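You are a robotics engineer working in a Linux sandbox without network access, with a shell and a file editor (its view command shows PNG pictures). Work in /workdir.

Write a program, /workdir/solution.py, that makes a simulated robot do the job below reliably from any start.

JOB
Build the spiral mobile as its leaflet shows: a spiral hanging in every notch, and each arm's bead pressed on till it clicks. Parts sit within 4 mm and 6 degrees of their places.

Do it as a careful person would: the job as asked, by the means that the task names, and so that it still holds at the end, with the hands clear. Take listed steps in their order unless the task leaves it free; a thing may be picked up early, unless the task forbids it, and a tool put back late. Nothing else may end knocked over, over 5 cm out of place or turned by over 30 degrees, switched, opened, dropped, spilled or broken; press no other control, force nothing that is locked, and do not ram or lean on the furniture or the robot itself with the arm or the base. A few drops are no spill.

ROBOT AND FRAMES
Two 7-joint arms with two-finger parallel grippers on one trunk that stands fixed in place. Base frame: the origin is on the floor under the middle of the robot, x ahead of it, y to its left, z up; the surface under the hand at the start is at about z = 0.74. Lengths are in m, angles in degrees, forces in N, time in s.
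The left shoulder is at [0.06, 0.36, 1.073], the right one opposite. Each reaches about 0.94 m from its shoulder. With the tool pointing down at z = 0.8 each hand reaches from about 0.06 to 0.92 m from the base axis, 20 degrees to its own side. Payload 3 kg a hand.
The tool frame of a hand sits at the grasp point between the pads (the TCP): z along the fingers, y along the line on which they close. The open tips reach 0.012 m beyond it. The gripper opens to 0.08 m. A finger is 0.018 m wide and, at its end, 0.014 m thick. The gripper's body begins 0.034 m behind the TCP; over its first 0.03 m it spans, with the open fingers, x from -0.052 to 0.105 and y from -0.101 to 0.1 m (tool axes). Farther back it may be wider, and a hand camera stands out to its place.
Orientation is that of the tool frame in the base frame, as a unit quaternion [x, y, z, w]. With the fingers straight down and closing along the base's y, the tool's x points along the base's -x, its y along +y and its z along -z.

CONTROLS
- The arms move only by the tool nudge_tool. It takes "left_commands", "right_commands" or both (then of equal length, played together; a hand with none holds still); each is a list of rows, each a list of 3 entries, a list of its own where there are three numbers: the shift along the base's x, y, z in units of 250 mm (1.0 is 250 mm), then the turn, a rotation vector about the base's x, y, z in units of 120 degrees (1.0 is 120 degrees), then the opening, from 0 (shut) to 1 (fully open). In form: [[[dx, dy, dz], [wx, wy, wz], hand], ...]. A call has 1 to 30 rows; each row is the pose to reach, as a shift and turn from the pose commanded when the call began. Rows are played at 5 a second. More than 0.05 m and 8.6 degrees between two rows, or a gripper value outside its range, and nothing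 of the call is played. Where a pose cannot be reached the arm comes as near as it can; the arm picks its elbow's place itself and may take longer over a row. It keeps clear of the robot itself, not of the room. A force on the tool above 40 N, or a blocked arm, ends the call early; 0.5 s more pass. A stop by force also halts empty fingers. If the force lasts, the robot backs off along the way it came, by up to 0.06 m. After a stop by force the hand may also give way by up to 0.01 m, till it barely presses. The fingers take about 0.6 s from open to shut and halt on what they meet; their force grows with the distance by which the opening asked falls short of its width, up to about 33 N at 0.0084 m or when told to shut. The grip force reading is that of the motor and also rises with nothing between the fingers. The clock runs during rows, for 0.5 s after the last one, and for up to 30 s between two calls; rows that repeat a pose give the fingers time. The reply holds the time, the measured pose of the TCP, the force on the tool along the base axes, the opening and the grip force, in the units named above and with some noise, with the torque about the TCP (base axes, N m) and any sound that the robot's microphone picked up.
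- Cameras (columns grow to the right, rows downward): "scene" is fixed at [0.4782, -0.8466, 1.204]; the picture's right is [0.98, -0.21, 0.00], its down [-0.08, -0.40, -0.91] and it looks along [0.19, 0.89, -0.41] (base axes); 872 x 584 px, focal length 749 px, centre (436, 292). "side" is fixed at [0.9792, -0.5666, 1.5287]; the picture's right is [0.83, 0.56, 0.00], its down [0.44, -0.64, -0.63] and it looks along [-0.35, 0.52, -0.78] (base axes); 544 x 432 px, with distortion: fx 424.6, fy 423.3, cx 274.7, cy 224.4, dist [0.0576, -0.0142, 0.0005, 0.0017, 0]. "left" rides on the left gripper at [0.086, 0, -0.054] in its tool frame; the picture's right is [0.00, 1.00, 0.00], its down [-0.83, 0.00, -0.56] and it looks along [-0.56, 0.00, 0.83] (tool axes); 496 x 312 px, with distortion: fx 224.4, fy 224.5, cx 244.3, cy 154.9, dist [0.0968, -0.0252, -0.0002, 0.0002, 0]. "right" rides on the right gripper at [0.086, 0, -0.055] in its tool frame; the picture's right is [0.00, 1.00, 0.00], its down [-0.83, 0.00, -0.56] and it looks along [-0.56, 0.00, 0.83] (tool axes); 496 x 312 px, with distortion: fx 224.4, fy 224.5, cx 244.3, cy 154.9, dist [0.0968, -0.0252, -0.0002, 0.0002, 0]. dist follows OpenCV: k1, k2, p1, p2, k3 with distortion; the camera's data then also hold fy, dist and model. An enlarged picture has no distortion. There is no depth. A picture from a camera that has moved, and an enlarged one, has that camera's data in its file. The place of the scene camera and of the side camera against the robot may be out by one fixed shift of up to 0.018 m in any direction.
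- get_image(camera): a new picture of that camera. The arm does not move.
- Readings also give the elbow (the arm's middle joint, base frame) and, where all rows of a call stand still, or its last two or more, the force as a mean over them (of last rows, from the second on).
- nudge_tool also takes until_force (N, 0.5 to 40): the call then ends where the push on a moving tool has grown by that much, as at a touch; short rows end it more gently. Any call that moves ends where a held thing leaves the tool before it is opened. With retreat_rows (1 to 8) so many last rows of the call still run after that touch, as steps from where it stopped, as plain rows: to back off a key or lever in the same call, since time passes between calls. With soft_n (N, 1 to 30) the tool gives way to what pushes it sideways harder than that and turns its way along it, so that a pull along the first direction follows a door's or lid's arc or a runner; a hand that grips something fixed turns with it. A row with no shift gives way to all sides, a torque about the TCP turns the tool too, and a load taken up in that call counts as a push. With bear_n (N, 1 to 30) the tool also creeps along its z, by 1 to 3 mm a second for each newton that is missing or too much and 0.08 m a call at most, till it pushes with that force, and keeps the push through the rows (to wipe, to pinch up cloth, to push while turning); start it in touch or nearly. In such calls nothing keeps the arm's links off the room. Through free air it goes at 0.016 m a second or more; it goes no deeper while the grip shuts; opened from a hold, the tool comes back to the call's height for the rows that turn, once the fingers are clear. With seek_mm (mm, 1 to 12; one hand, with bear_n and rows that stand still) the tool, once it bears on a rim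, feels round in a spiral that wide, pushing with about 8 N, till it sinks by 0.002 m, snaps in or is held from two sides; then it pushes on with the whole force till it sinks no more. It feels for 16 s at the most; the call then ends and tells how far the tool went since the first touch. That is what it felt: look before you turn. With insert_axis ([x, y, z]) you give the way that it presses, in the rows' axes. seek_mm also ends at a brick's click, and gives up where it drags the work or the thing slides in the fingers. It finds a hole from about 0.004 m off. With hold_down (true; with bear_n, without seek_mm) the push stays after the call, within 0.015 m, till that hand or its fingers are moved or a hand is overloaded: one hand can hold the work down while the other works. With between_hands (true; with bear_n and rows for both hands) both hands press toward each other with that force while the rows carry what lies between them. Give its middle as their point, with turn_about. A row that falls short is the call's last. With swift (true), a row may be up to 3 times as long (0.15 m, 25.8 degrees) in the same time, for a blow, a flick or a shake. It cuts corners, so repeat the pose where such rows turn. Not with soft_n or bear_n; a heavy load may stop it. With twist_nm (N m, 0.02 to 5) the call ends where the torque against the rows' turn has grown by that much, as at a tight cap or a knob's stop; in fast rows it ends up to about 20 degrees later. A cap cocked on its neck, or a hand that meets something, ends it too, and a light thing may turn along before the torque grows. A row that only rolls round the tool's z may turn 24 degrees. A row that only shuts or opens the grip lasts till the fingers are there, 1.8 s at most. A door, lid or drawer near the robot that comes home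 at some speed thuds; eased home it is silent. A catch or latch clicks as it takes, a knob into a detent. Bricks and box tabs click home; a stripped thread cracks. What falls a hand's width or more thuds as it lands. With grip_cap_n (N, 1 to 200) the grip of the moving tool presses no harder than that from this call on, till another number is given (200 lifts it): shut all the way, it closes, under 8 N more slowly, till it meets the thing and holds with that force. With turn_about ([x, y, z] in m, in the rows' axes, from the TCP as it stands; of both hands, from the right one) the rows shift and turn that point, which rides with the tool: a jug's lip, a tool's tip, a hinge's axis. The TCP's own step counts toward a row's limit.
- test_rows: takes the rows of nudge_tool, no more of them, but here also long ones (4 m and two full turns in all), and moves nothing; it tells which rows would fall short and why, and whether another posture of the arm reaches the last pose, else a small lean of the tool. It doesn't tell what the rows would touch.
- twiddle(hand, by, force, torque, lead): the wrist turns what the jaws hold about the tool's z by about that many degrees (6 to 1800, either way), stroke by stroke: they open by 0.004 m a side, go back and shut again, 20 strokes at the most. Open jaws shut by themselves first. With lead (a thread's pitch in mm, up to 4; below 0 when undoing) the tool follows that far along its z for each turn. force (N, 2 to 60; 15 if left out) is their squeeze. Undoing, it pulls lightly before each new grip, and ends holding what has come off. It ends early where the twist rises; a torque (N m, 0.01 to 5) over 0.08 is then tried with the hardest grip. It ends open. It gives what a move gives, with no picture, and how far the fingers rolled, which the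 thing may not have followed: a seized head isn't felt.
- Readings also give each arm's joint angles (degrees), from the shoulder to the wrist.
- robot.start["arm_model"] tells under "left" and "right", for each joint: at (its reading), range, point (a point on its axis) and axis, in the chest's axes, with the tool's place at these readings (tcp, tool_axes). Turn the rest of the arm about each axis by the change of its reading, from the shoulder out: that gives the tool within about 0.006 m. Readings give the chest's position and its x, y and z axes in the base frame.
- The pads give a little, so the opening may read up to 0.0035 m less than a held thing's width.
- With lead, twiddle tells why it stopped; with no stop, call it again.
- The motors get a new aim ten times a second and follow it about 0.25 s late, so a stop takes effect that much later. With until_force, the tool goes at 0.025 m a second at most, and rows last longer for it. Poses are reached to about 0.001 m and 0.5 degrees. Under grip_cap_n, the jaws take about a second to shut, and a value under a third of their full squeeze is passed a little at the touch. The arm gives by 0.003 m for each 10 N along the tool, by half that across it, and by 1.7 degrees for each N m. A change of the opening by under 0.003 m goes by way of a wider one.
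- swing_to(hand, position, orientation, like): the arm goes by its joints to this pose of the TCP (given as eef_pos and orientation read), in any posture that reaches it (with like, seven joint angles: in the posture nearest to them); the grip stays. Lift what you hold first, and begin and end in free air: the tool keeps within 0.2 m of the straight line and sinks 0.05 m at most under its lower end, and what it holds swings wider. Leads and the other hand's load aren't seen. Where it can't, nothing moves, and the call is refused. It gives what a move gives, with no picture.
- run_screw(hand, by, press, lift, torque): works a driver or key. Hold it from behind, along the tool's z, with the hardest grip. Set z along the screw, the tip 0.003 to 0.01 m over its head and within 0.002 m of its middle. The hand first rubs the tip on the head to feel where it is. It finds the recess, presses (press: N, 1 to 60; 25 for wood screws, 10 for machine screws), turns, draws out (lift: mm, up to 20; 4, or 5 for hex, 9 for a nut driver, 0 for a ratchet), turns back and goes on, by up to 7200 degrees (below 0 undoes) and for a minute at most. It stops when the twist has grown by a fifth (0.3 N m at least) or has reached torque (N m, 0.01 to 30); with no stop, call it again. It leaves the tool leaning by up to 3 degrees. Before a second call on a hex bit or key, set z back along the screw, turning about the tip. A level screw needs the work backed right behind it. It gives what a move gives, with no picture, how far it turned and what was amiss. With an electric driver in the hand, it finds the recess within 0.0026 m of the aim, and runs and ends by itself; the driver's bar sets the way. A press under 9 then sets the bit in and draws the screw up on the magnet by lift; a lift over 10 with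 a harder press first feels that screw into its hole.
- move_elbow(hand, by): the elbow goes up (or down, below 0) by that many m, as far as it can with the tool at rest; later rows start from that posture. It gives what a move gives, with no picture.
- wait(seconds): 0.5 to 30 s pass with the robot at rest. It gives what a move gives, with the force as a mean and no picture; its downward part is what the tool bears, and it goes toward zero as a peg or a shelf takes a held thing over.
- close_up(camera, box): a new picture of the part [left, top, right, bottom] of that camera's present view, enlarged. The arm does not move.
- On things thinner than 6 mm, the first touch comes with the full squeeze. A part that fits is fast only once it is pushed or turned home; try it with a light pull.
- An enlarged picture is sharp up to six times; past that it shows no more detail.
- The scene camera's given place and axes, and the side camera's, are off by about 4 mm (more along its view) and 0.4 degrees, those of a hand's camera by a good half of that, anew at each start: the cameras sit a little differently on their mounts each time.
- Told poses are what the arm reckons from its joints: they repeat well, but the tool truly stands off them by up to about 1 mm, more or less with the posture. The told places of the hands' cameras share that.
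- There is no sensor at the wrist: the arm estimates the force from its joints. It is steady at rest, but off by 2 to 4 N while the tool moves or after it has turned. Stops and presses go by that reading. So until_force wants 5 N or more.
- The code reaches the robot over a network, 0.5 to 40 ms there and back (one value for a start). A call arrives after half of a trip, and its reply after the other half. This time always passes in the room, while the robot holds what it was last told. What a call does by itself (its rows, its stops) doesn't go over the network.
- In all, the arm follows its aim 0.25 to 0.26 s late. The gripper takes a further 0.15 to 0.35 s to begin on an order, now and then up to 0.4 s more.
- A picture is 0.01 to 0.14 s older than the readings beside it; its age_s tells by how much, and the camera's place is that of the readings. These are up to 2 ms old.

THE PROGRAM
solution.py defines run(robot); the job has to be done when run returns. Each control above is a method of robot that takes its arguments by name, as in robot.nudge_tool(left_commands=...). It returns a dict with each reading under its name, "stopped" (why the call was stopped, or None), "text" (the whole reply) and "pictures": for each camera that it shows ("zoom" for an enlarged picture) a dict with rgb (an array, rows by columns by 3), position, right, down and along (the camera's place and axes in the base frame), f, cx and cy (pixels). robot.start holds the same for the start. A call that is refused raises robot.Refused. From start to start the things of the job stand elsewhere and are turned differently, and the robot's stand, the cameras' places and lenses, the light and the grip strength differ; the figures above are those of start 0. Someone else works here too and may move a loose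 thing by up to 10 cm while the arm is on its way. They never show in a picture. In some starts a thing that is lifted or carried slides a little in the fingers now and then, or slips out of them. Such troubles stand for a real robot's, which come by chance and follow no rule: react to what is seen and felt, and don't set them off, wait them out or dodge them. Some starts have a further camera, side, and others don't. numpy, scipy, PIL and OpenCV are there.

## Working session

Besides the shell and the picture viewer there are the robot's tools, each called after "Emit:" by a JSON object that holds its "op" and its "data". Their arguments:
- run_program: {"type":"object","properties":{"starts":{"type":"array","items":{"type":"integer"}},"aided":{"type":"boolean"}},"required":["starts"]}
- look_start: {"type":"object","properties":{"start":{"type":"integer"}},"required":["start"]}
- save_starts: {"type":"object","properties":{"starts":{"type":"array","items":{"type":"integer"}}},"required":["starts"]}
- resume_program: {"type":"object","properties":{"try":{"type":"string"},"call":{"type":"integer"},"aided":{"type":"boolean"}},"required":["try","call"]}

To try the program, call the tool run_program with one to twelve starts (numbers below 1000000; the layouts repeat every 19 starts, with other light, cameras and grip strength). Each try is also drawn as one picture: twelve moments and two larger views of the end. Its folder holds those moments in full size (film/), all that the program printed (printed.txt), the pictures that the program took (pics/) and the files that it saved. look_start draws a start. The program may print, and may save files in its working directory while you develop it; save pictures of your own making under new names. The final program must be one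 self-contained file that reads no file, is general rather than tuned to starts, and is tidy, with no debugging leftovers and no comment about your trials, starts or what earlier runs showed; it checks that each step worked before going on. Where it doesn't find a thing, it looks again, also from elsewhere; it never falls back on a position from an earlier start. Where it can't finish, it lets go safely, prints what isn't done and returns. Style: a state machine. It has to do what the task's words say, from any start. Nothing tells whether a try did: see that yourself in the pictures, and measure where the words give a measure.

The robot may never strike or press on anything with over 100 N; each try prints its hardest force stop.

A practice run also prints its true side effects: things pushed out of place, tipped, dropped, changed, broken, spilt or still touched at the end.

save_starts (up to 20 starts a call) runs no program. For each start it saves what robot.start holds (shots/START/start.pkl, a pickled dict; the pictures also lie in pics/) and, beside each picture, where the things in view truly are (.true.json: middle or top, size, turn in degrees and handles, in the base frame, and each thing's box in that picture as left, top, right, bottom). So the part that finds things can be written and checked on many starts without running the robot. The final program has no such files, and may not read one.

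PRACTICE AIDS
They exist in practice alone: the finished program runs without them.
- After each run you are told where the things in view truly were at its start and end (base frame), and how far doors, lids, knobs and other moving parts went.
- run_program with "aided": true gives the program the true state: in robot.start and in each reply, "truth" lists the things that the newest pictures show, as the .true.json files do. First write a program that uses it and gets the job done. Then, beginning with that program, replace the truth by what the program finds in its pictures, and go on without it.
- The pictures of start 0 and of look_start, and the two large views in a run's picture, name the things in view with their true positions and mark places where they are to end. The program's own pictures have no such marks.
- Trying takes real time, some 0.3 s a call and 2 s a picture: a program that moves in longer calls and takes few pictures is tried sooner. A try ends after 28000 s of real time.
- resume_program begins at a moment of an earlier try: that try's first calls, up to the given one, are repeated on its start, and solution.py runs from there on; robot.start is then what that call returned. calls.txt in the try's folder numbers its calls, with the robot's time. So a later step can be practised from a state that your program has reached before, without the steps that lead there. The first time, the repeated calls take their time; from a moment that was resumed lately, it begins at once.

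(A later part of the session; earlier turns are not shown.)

View /tmp/m.png

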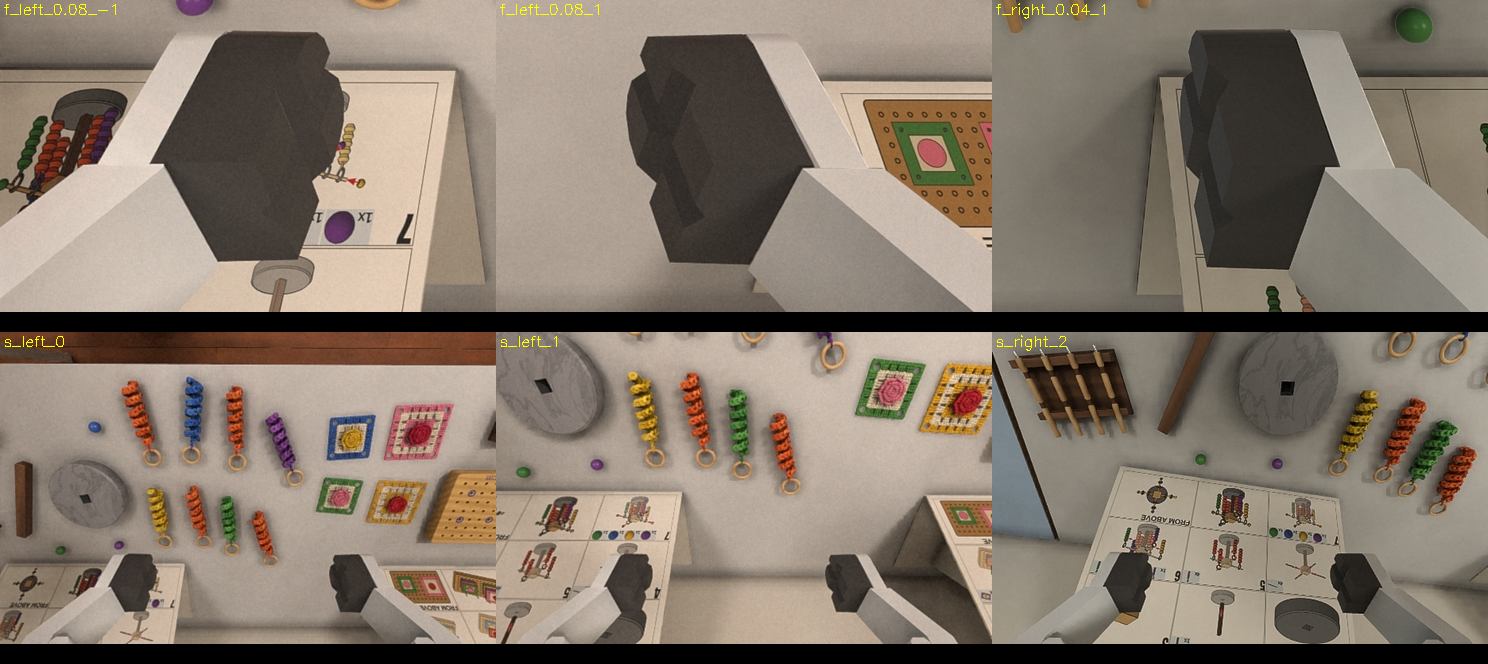

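```bash
cd /workdir; ls; ls dev runs shots | head -80; cat dev/base.py; cat dev/kin.py
```

```text
__pycache__
dev
pics
runs
shots
solution.py
start0
dev:
base.py
e1.py
kin.py
last.sh
mk.sh
mont.py
mosaic.py
showp.py

runs:
002_start2
003_start0
004_start0
004_start1
004_start13
004_start16
004_start5
004_start8
005_start0
006_start0
007_start3
008_start3
009_start3
010_start3
011_start3
012_start3
013_start3
014_start3
015_start3
016_start3
017_start1
017_start13
017_start3
017_start8

shots:
0
1
10
11
12
13
14
15
16
17
18
2
3
4
5
6
7
8
9
import numpy as np, cv2, time, pickle
from scipy.spatial.transform import Rotation as Rot
np.set_printoptions(precision=4, suppress=True, linewidth=200)
X,Y,Z=np.eye(3)
def rot(axis,deg): return Rot.from_rotvec(np.radians(deg)*np.asarray(axis,float)/np.linalg.norm(axis)).as_matrix()
DOWN=np.diag([-1.,1,-1])
FLIP=np.diag([1.,-1,-1])
def ori(az,tilt,flip=False):
    "tool leaning by tilt from straight down toward azimuth az"
    return rot(Z,az)@rot(Y,-tilt)@(FLIP if flip else DOWN)
def log(*a):
    with open('log.txt','a') as f: print(*a,file=f)
class B:
    def __init__(s,robot):
        s.r=robot; s.last=robot.start; s.open={h:robot.start[h+'_opening']/0.08 for h in('left','right')}; s.n=0; s.truth=[]; s.cams={}
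        s.open={h:min(1,max(0,v)) for h,v in s.open.items()}
        for h in s.open:
            if robot.start[h+'_grip_force']>5: s.open[h]=0
    def call(s,name,**k):
        r=getattr(s.r,name)(**k); s.n+=1
        if 'left_eef_pos' in r: s.last=r
        if 'truth' in r: s.truth=r['truth']
        return r
    def pos(s,h): return np.array(s.last[h+'_eef_pos'])
    def R(s,h): return Rot.from_quat(s.last[h+'_orientation']).as_matrix()
    def show(s,h,tag=''):
        r=s.last
        extra=[l for l in r['text'].split('\n') if not l.startswith(('left_','right_','time','chest','left joints','right joints','stops so','stopped in'))]
        log(f"[{s.n}] {tag} t={r['time']} {h} p={r[h+'_eef_pos']} F={r[h+'_force']} M={r[h+'_moment']} o={r[h+'_opening']} g={r[h+'_grip_force']} q={r[h+'_joint angles']} {(r['stopped'] or '')[:75]} {extra or ''}")
    def move(s,h,p=None,R=None,o=None,step=0.04,astep=8,via=None,hold=0,**k):
        p0,R0=s.pos(h),s.R(h)
        p=p0 if p is None else np.array(p,float); R=R0 if R is None else R
        if o is not None: s.open[h]=o/0.08
        w=Rot.from_matrix(R@R0.T).as_rotvec()
        n=max(1,int(np.ceil(max(np.linalg.norm(p-p0)/step,np.degrees(np.linalg.norm(w))/astep))))
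        done=0
        while done<n:
            m=min(30-hold,n-done)
            rows=[[list((p-p0)*(i+1)/n/0.25),list(np.degrees(w)*(i+1)/n/120),s.open[h]] for i in range(m)]
            if done+m==n: rows+= [rows[-1]]*hold
            r=s.call('nudge_tool',**{h+'_commands':rows},**k)
            done+=m
            if r['stopped']: break
        return r
    def grip(s,h,o,**k):
        s.open[h]=o/0.08
        return s.call('nudge_tool',**{h+'_commands':[[[0,0,0],[0,0,0],s.open[h]]]*3},**k)
    def pic(s,cam,name=None):
        return s.call('get_image',camera=cam)['pictures'][cam]
    def zoom(s,cam,box): return s.call('close_up',camera=cam,box=[float(b) for b in box])['pictures']['zoom']
    def camera(s,cam):
        if cam not in s.cams:
            c=s.pic(cam); s.cams[cam]=(c,s.pos(cam),s.R(cam)) if cam in('left','right') else (c,0,0)
        c,p0,R0=s.cams[cam]; c=dict(c)
        if cam in('left','right'):
            D=s.R(cam)@R0.T
            c['position']=s.pos(cam)+D@(c['position']-p0)
            for k in('right','down','along'): c[k]=D@c[k]
        return c
    def zoom_at(s,cam,P,k=6):
        c=s.camera(cam); d=np.array(P)-c['position']; H,W=c['rgb'].shape[:2]
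        u=c['cx']+c['f']*d@c['right']/(d@c['along']); v=c['cy']+c['f']*d@c['down']/(d@c['along'])
        w,h=W/k/2,H/k/2
        u=np.clip(u,w,W-w); v=np.clip(v,h,H-h)
        return s.zoom(cam,[u-w,v-h,u+w,v+h])
    def thing(s,name):
        return [t for t in s.truth if t['name']==name]

    def tr(s,*names):
        for t in s.truth:
            if any(n in t['name'] for n in names): log('    ',t['name'],t['centre'],t['yaw'],t['tilt'],t['foot_top_z'])
    def roll(s,h,deg):
        n=int(np.ceil(abs(deg)/20)); z=s.R(h)[:,2]
        return s.call('nudge_tool',**{h+'_commands':[[[0,0,0],list(z*deg*(i+1)/n/120),s.open[h]] for i in range(n)]})
    def still(s,h,n=3,**k):
        return s.call('nudge_tool',**{h+'_commands':[[[0,0,0],[0,0,0],s.open[h]]]*n},**k)
def dirn(a): return np.array([np.cos(np.radians(a)),np.sin(np.radians(a)),0])
def wrap(a,m=360): return (a+m/2)%m-m/2
import numpy as np, pickle,sys
from scipy.spatial.transform import Rotation as Rot
sys.path.insert(0,'/workdir/dev')
from base import *
st=pickle.load(open('/workdir/shots/0/start.pkl','rb'))
class Arm:
    def __init__(s,h):
        m=st['arm_model'][h]; s.at=np.array(m['at']); s.lim=np.array(m['range']); s.pt=np.array(m['point'])+[0,0,1.073]; s.ax=np.array(m['axis']); s.ax/=np.linalg.norm(s.ax,axis=1)[:,None]
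        s.tcp=np.array(m['tcp'])+[0,0,1.073]; s.R=np.array(m['tool_axes']).T
    def fk(s,q):
        R=np.eye(3); t=np.zeros(3); P=[];A=[]
        Rs=Rot.from_rotvec(s.ax*np.radians(q-s.at)[:,None]).as_matrix()
        for i in range(7):
            P.append(R@s.pt[i]+t); A.append(R@s.ax[i])
            t=t+R@(s.pt[i]-Rs[i]@s.pt[i]); R=R@Rs[i]
        return R@s.tcp+t,R@s.R,np.array(P),np.array(A)
    def ik(s,p,R,q,it=60,null=0.15):
        q=np.array(q,float); mid=s.lim.mean(1); half=(s.lim[:,1]-s.lim[:,0])/2
        for k in range(it):
            pp,RR,P,A=s.fk(q); e=np.r_[p-pp,0.3*Rot.from_matrix(R@RR.T).as_rotvec()]
            J=np.vstack([np.cross(A,pp-P).T,0.3*A.T]); Ji=J.T@np.linalg.inv(J@J.T+1e-4*np.eye(6))
            g=-((q-mid)/half)**7*null*(k<it-10)
            d=Ji@e+(np.eye(7)-Ji@J)@g; d*=min(1,0.3/max(1e-9,np.abs(d).max()))
            q=np.clip(q+np.degrees(d),s.lim[:,0],s.lim[:,1])
        return q,np.linalg.norm(e),np.minimum(q-s.lim[:,0],s.lim[:,1]-q),P
    def track(s,poses,q):
        worst=0
        for (p0,R0),(p1,R1) in zip(poses,poses[1:]):
            w=Rot.from_matrix(R1@R0.T).as_rotvec(); n=int(max(np.linalg.norm(w)/0.2,np.linalg.norm(p1-p0)/0.06))+1
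            for i in range(1,n+1):
                q,e,m,P=s.ik(p0+(p1-p0)*i/n,Rot.from_rotvec(w*i/n).as_matrix()@R0,q,it=16); worst=max(worst,e)
        return q,worst,m,P
if __name__=='__main__':
    L=Arm('left')
    for foot in ([0.58,0.03],[0.66,0.03],[0.74,0.03],[0.82,-0.03]):
        print('foot',foot)
        for az in (0,-20,-35,-45,-60,-75,-90):
          for r,z in((0.06,0.88),(0.17,0.93)):
            p0=np.array([0.55,0.28,0.95]); R0=ori(0,0,True)
            q,e,m,P=L.ik(p0,R0,[5,10,0,110,0,60,-170])
            p=np.array([*foot,z])-dirn(az)*r
            q,e,m,P=L.track([(p0,R0),(p,ori(az,88,True))],q)
            print(f' az{az:4d} r{r} err {e*1000:5.1f} q',q.round(0),'margin',m.min().round(0),'elbow',P[3].round(2),'wrist',P[4].round(2))
```

```bash
cd /workdir; cat dev/e1.py; cat dev/mosaic.py; cat dev/showp.py; cat dev/mk.sh; cat dev/last.sh; ls runs/017_start3; ls shots/3 shots/3/pics; cat shots/3/pics/000_right.json; cat shots/3/pics/000_scene.true.json | head -50
```

```text
def run(robot):
    b=B(robot); P={}
    def keep(k,h,p): P[k]=dict(p,tcp=b.pos(h),R=b.R(h),o=b.last[h+'_opening'],hand=h)
    for h,sg in(('left',1),('right',-1)):
        b.move(h,[0.50,sg*0.33,1.10],ori(0,-10))
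    for h in('left','right'):
        for o in(0.08,0.04):
            b.grip(h,o); b.call('wait',seconds=0.5)
            for sg in(-1,1): keep(f'f_{h}_{o}_{sg}',h,b.zoom_at(h,b.pos(h)+b.R(h)@[0.004,sg*(o/2+0.005),-0.003],4))
        b.grip(h,0.08)
    W=[0,0,496,312]
    for h,sg in(('left',1),('right',-1)):
        keep(f's_{h}_0',h,b.zoom(h,W)); keep(f'r_{h}_0',h,b.pic(h))
        b.move(h,[0.68,sg*0.30,1.06],ori(0,-5)); keep(f's_{h}_1',h,b.zoom(h,W))
        b.move(h,[0.66,sg*0.04,1.06],ori(-sg*10,0)); keep(f's_{h}_2',h,b.zoom(h,W)); b.show(h)
        b.move(h,[0.50,sg*0.04,1.08],ori(0,-10)); keep(f's_{h}_3',h,b.zoom(h,W))
        b.move(h,[0.40,sg*0.36,1.08],ori(0,0))
    b.pic('scene'); f=np.array(b.thing('mobile foot')[0]['centre']); f[2]=0.77
    pickle.dump(P,open('P.pkl','wb'))
    if f[0]<0.66:
      for h,sg in(('left',1),('right',-1)):
        for i,(az,t,d) in enumerate([(0,0,.1),(0,-20,.2),(60,0,.1),(-60,0,.1),(-sg*120,0,.12),(-sg*180,0,.1),(-sg*180,-25,.15),(-sg*90,0,.2),(0,20,.1),(sg*45,-15,.07)]):
            R=ori(az,t); p=f+[0,0,d]+R@[0.02,0,0]
            if abs(az)==180: b.move(h,None,ori(-sg*150,0))
            if i==8: b.move(h,f+[0,0,.15],ori(-sg*45,0))
            b.move(h,p,R); keep(f'h_{h}_{i}',h,b.zoom_at(h,f,5))
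        b.move(h,f+[-0.1,0,0.25],ori(0,0)); b.move(h,[0.40,sg*0.36,1.08],ori(0,0))
      from scipy.spatial.transform import Rotation
      h='left'
      for p,R,q in(([0.45,0.28,1.0],ori(0,0,True),[5,0,5,140,0,50,-170]),([0.42,0.0,0.93],ori(5,90,True),[25,18,28,144,-128,82,-21]),([0.45,0.28,1.0],ori(0,0,True),[5,0,5,140,0,50,-170])):
        b.call('swing_to',hand=h,position=p,orientation=list(Rot.from_matrix(R).as_quat()),like=q); b.show(h,'swing')
      b.move(h,[0.55,0.05,0.9],ori(0,0,True)); b.grip(h,0.04)
      b.move(h,[0.45,0.07,0.77]); b.move(h,[0.45,0.07,0.74],step=0.001,until_force=5); b.show(h,'table')
      b.move(h,[0.45,0.07,0.77],ori(0,30,True)); b.move(h,[0.45,0.07,0.74],step=0.001,until_force=5); b.show(h,'table30')
      b.move(h,[0.45,0.07,0.9])
    pickle.dump(P,open('P.pkl','wb'))
import pickle,numpy as np,cv2,sys
def proj(c,P):
    d=P-c['position']; z=d@c['along']; x=d@c['right']/z; y=d@c['down']/z
    if 'dist' in c:
        k=c['dist']; r2=np.minimum(x*x+y*y,2.5); s=1+k[0]*r2+k[1]*r2*r2
        x,y=x*s+2*k[2]*x*y+k[3]*(r2+2*x*x), y*s+k[2]*(r2+2*y*y)+2*k[3]*x*y
    u=c['cx']+c['f']*x; v=c['cy']+c.get('fy',c['f'])*y
    u[z<0]=-99
    return u,v
def top(c,z=0.745,res=0.002):
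    xs=np.arange(1.1,0.38,-res); ys=np.arange(0.6,-0.55,-res)
    P=np.stack([*np.meshgrid(xs,ys,indexing='ij'),np.full((len(xs),len(ys)),z)],-1)
    u,v=proj(c,P)
    return cv2.remap(c['rgb'],u.astype('f4'),v.astype('f4'),cv2.INTER_LINEAR)
if __name__=='__main__':
    out=[]
    for s in sys.argv[1:]:
        P=pickle.load(open(f'runs/004_start{s}/P.pkl','rb'))
        t=[top(c) for c in P[:3]]
        W=t[0].shape[1]
        m=t[2].copy(); m[:,:205]=t[0][:,:205]; m[:,395:]=t[1][:,395:]
        for x in (0.5,0.6,0.7,0.8,0.9,1.0): cv2.line(m,(0,int((1.1-x)/.002)),(W,int((1.1-x)/.002)),(255,255,0),1)
        cv2.line(m,(300,0),(300,400),(255,255,0),1)
        cv2.putText(m,s,(5,20),0,0.7,(255,0,0),2)
        z=cv2.resize(P[4]['rgb'][::-1,::-1],(W//2,180))
        out.append(m)
    M=np.vstack([np.hstack(out[i:i+3]) for i in range(0,len(out),3)])
    cv2.imwrite('/tmp/m.png',M[...,::-1])
import sys,pickle,cv2,numpy as np
P=pickle.load(open(sys.argv[1],'rb')); keys=sys.argv[3:] or list(P); cols=int(sys.argv[2])
ims=[]
for k in keys:
    i=P[k]['rgb'][...,::-1].copy()
    s=min(496/i.shape[1],332/i.shape[0]); i=cv2.resize(i,None,fx=s,fy=s,interpolation=cv2.INTER_AREA)
    c=np.zeros((332,496,3),'u1'); c[:i.shape[0],:i.shape[1]]=i; cv2.putText(c,k,(3,14),0,0.5,(0,255,255),1); ims.append(c)
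while len(ims)%cols: ims.append(np.zeros_like(ims[0]))
cv2.imwrite('/tmp/m.png',np.vstack([np.hstack(ims[i:i+cols]) for i in range(0,len(ims),cols)]))
#!/bin/bash
cd /workdir; cat "$@" > solution.py; python3 -m py_compile solution.py
#!/bin/bash
ls -d /workdir/runs/*/ | tail -1
P.pkl
calls.txt
film
film.png
log.txt
pics
printed.txt
solution.py
shots/3:
pics
start.pkl

shots/3/pics:
000_left.json
000_left.png
000_left.true.json
000_right.json
000_right.png
000_right.true.json
000_scene.json
000_scene.png
000_scene.true.json
000_side.json
000_side.png
000_side.true.json
{"position": [0.4284, -0.2198, 1.0711], "right": [-0.0019, 1.0, -0.0006], "down": [0.8278, 0.002, 0.5611], "along": [0.5611, 0.0006, -0.8278], "f": 224.4, "cx": 244.3, "cy": 154.9, "fy": 224.5, "dist": [0.0968, -0.0252, -0.0002, 0.0002, 0], "model": "radial", "age_s": 0.028}{"time_s": 0.0, "things": [{"name": "mobile foot", "centre": [0.632, 0.024, 0.755], "size": [0.14, 0.14, 0.03], "yaw": 100.0, "tilt": 0, "foot_top_z": [0.74, 0.77], "box": [417, 320, 527, 379]}, {"name": "mobile post", "centre": [0.651, -0.119, 0.749], "size": [0.018, 0.018, 0.178], "yaw": -111.0, "tilt": 90, "foot_top_z": [0.74, 0.758], "box": [471, 376, 628, 405]}, {"name": "mobile hub", "centre": [0.495, -0.155, 0.762], "size": [0.056, 0.056, 0.044], "yaw": 123.0, "tilt": 0, "foot_top_z": [0.74, 0.784], "box": [407, 387, 481, 459]}, {"name": "mobile arm", "centre": [0.685, -0.224, 0.76], "size": [0.008, 0.008, 0.121], "yaw": -76.0, "tilt": 90, "foot_top_z": [0.755, 0.765], "box": [600, 391, 672, 430]}, {"name": "mobile spiral", "centre": [0.498, 0.151, 0.754], "size": [0.035, 0.028, 0.148], "yaw": -82.0, "tilt": 90, "foot_top_z": [0.74, 0.767], "box": [284, 322, 385, 356]}, {"name": "mobile spiral", "centre": [0.711, 0.299, 0.754], "size":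 [0.035, 0.028, 0.148], "yaw": -86.0, "tilt": 90, "foot_top_z": [0.74, 0.767], "box": [386, 276, 467, 302]}, {"name": "mobile arm", "centre": [0.693, -0.259, 0.76], "size": [0.008, 0.008, 0.121], "yaw": -76.0, "tilt": 90, "foot_top_z": [0.755, 0.765], "box": [630, 402, 702, 443]}, {"name": "mobile spiral", "centre": [0.689, 0.234, 0.754], "size": [0.035, 0.028, 0.148], "yaw": -83.0, "tilt": 90, "foot_top_z": [0.74, 0.767], "box": [390, 287, 474, 315]}, {"name": "mobile spiral", "centre": [0.493, 0.24, 0.754], "size": [0.035, 0.028, 0.148], "yaw": -98.0, "tilt": 90, "foot_top_z": [0.74, 0.767], "box": [259, 307, 361, 334]}, {"name": "mobile arm", "centre": [0.702, -0.294, 0.76], "size": [0.008, 0.008, 0.121], "yaw": -76.0, "tilt": 90, "foot_top_z": [0.755, 0.765], "box": [663, 413, 734, 457]}, {"name": "mobile spiral", "centre": [0.506, 0.315, 0.754], "size": [0.035, 0.028, 0.148], "yaw": -88.0, "tilt": 90, "foot_top_z": [0.74, 0.767], "box": [254, 290, 348, 317]}, {"name": "mobile spiral", "centre": [0.689, 0.154, 0.754], "size": [0.035, 0.028, 0.148], "yaw": -89.0, "tilt": 90, "foot_top_z": [0.74, 0.767], "box": [414, 301, 504, 331]}, {"name": "mobile arm", "centre": [0.711, -0.329, 0.76], "size": [0.008, 0.008, 0.121], "yaw": -76.0, "tilt": 90, "foot_top_z": [0.755, 0.765], "box": [698, 425, 769, 472]}, {"name": "mobile spiral", "centre": [0.745, 0.376, 0.754], "size": [0.035, 0.028, 0.148], "yaw": -74.0, "tilt": 90, "foot_top_z": [0.74, 0.767], "box": [388, 262, 458, 284]}, {"name": "mobile spiral", "centre": [0.542, 0.405, 0.754], "size": [0.035, 0.028, 0.148], "yaw": -66.0, "tilt": 90, "foot_top_z": [0.74, 0.767], "box": [267, 273, 341, 298]}, {"name": "end bead", "centre": [0.776, -0.087, 0.749], "size": [0.02, 0.02, 0.017], "yaw": -46.0, "tilt": 0, "foot_top_z": [0.74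, 0.757], "box": [609, 354, 625, 370]}]}
```

View /workdir/start0/pics/000_scene.png

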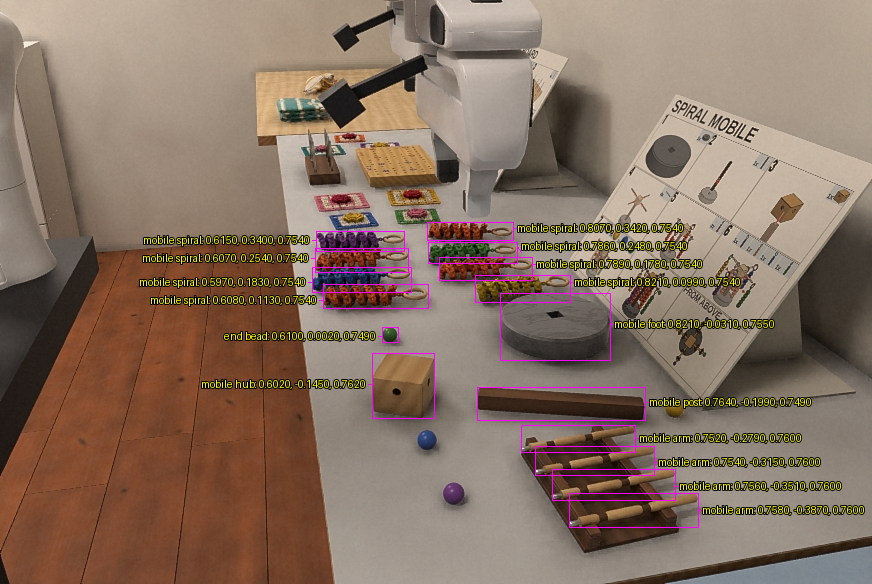

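```bash
cd /workdir; python3 dev/showp.py runs/017_start3/P.pkl 3 s_left_0 s_left_1 s_left_2 s_left_3 s_right_0 s_right_1 s_right_2 s_right_3 r_right_0
```

```text
(no output)
```

View /tmp/m.png

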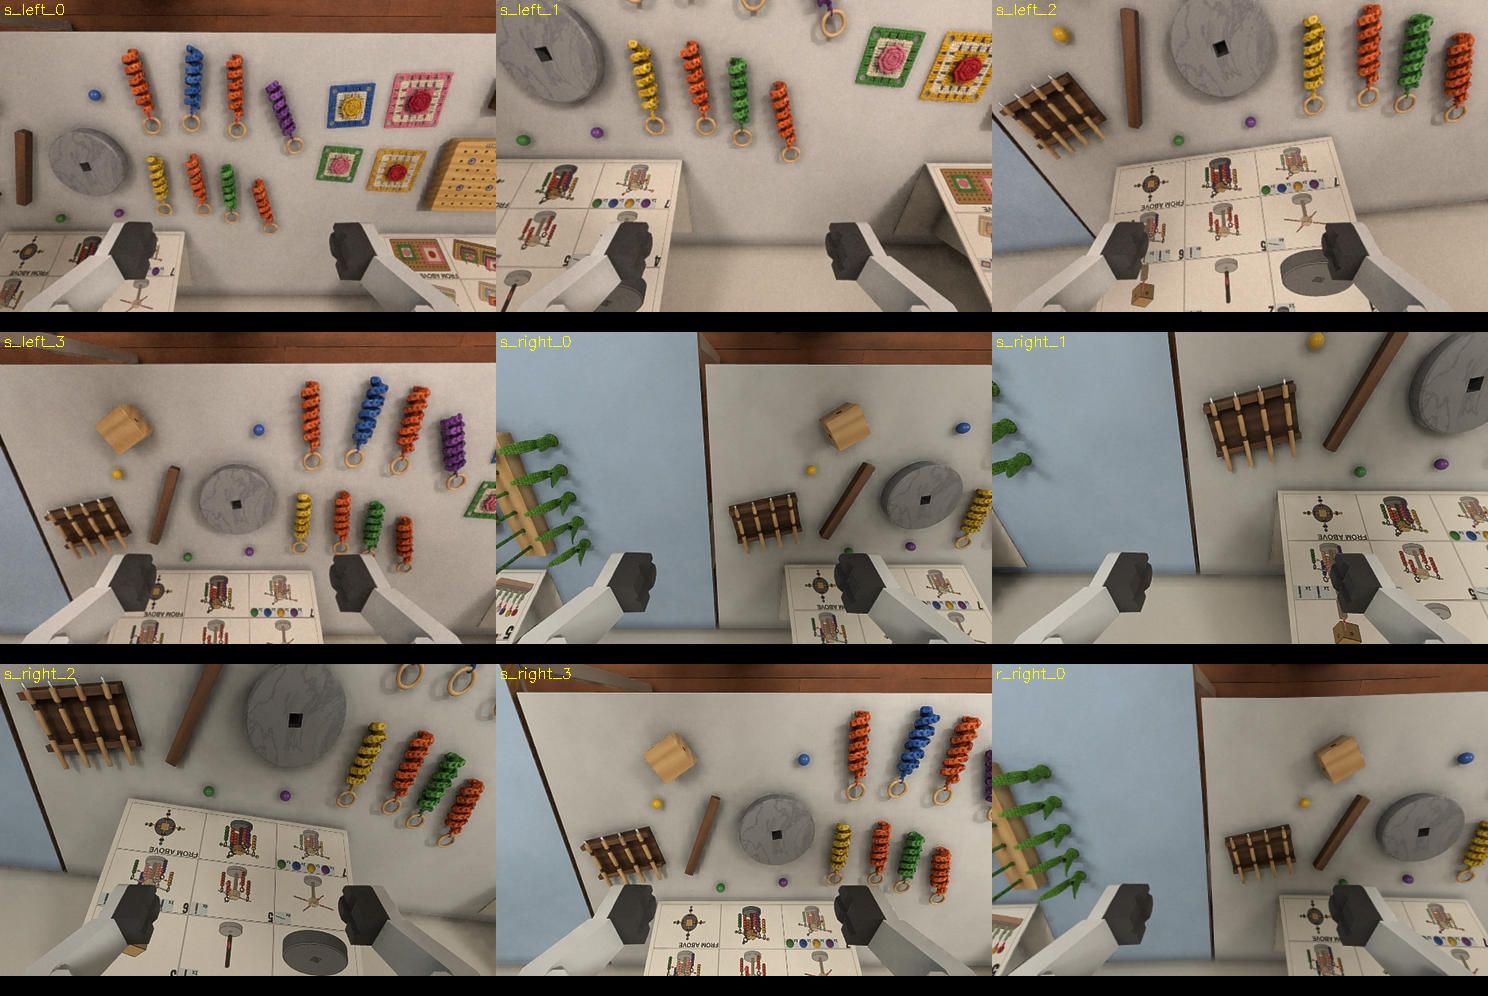

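```bash
cd /workdir; cat > /tmp/a.py <<'E'
import pickle,cv2,numpy as np
ims=[]
for s in (0,1,5,8,13,16):
    P=pickle.load(open(f'runs/004_start{s}/P.pkl','rb'))
    i=P[-1]['rgb'][::-1,::-1,::-1]; ims.append(cv2.resize(i,(496,312)))
cv2.imwrite('/tmp/m.png',np.vstack([np.hstack(ims[:3]),np.hstack(ims[3:])]))
E
python3 /tmp/a.py
```

```text
(no output)
```

View /tmp/m.png

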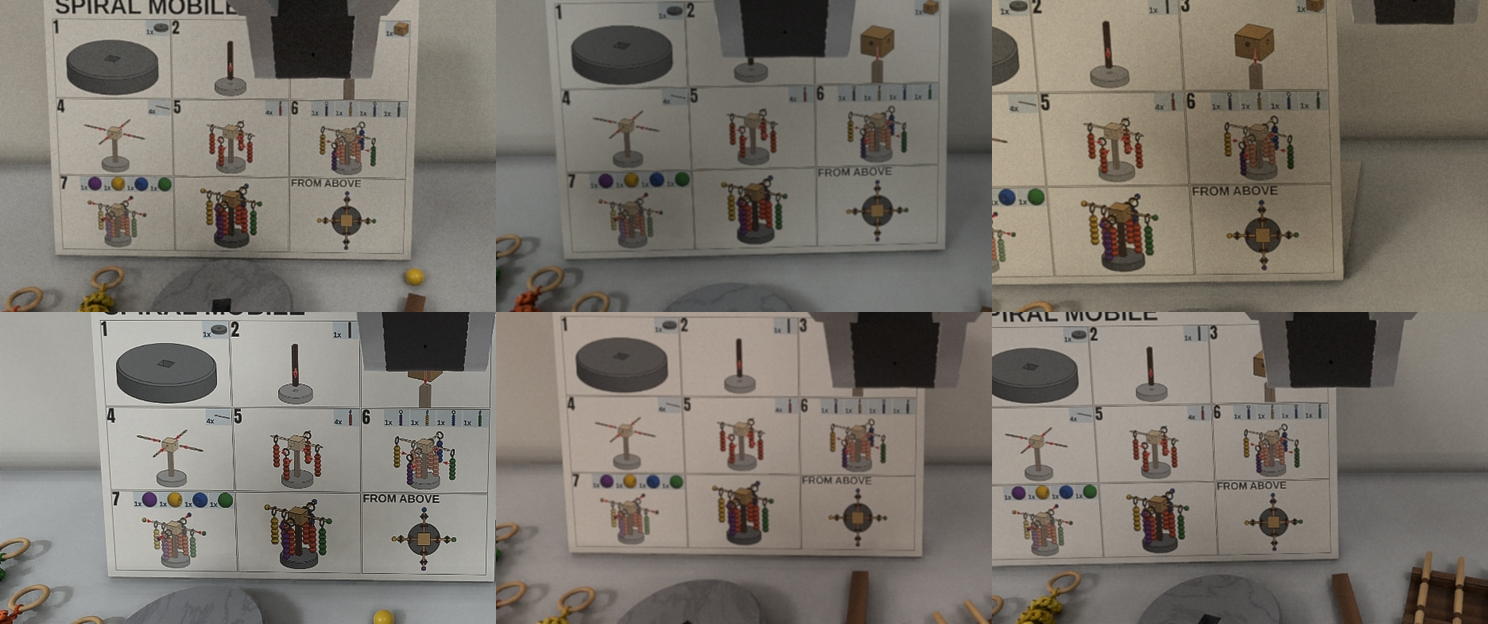

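```bash
cd /workdir; cat > /tmp/a.py <<'E'
import pickle,cv2,numpy as np
P=pickle.load(open('runs/017_start3/P.pkl','rb'))
ims=[]
for k in ('f_left_0.08_-1','f_left_0.08_1','f_left_0.04_-1','f_left_0.04_1'):
    c=P[k]; print(k,c['o'],c['f'],c['cx'],c['cy'],c['R'].T@(c['position']-c['tcp']),c['R'].T@c['along'], c['R'].T@c['right'])
    i=c['rgb'][...,::-1]; i=(255*(i/255.)**0.6).astype('u1'); ims.append(cv2.resize(i,None,fx=1.5,fy=1.5,interpolation=cv2.INTER_CUBIC))
cv2.imwrite('/tmp/m.png',np.vstack([np.hstack(ims[:2]),np.hstack(ims[2:])]))
E
python3 /tmp/a.py
```

```text
f_left_0.08_-1 0.08 917.3 690.7 -231.3 [ 0.08565298 -0.00031554 -0.05437351] [-5.61346497e-01 -4.23490282e-04  8.27549824e-01] [-8.39208281e-04  1.00000215e+00  2.17564696e-05]
f_left_0.08_1 0.08 917.3 -202.1 -230.7 [ 0.08565298 -0.00031554 -0.05437351] [-5.61346497e-01 -4.23490282e-04  8.27549824e-01] [-8.39208281e-04  1.00000215e+00  2.17564696e-05]
f_left_0.04_-1 0.04 923.9 497.5 -237.1 [ 0.08565298 -0.00031554 -0.05437351] [-5.61346497e-01 -4.23490282e-04  8.27549824e-01] [-8.39208281e-04  1.00000215e+00  2.17564696e-05]
f_left_0.04_1 0.04 922.9 -9.2 -236.3 [ 0.08565298 -0.00031554 -0.05437351] [-5.61346497e-01 -4.23490282e-04  8.27549824e-01] [-8.39208281e-04  1.00000215e+00  2.17564696e-05]
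```

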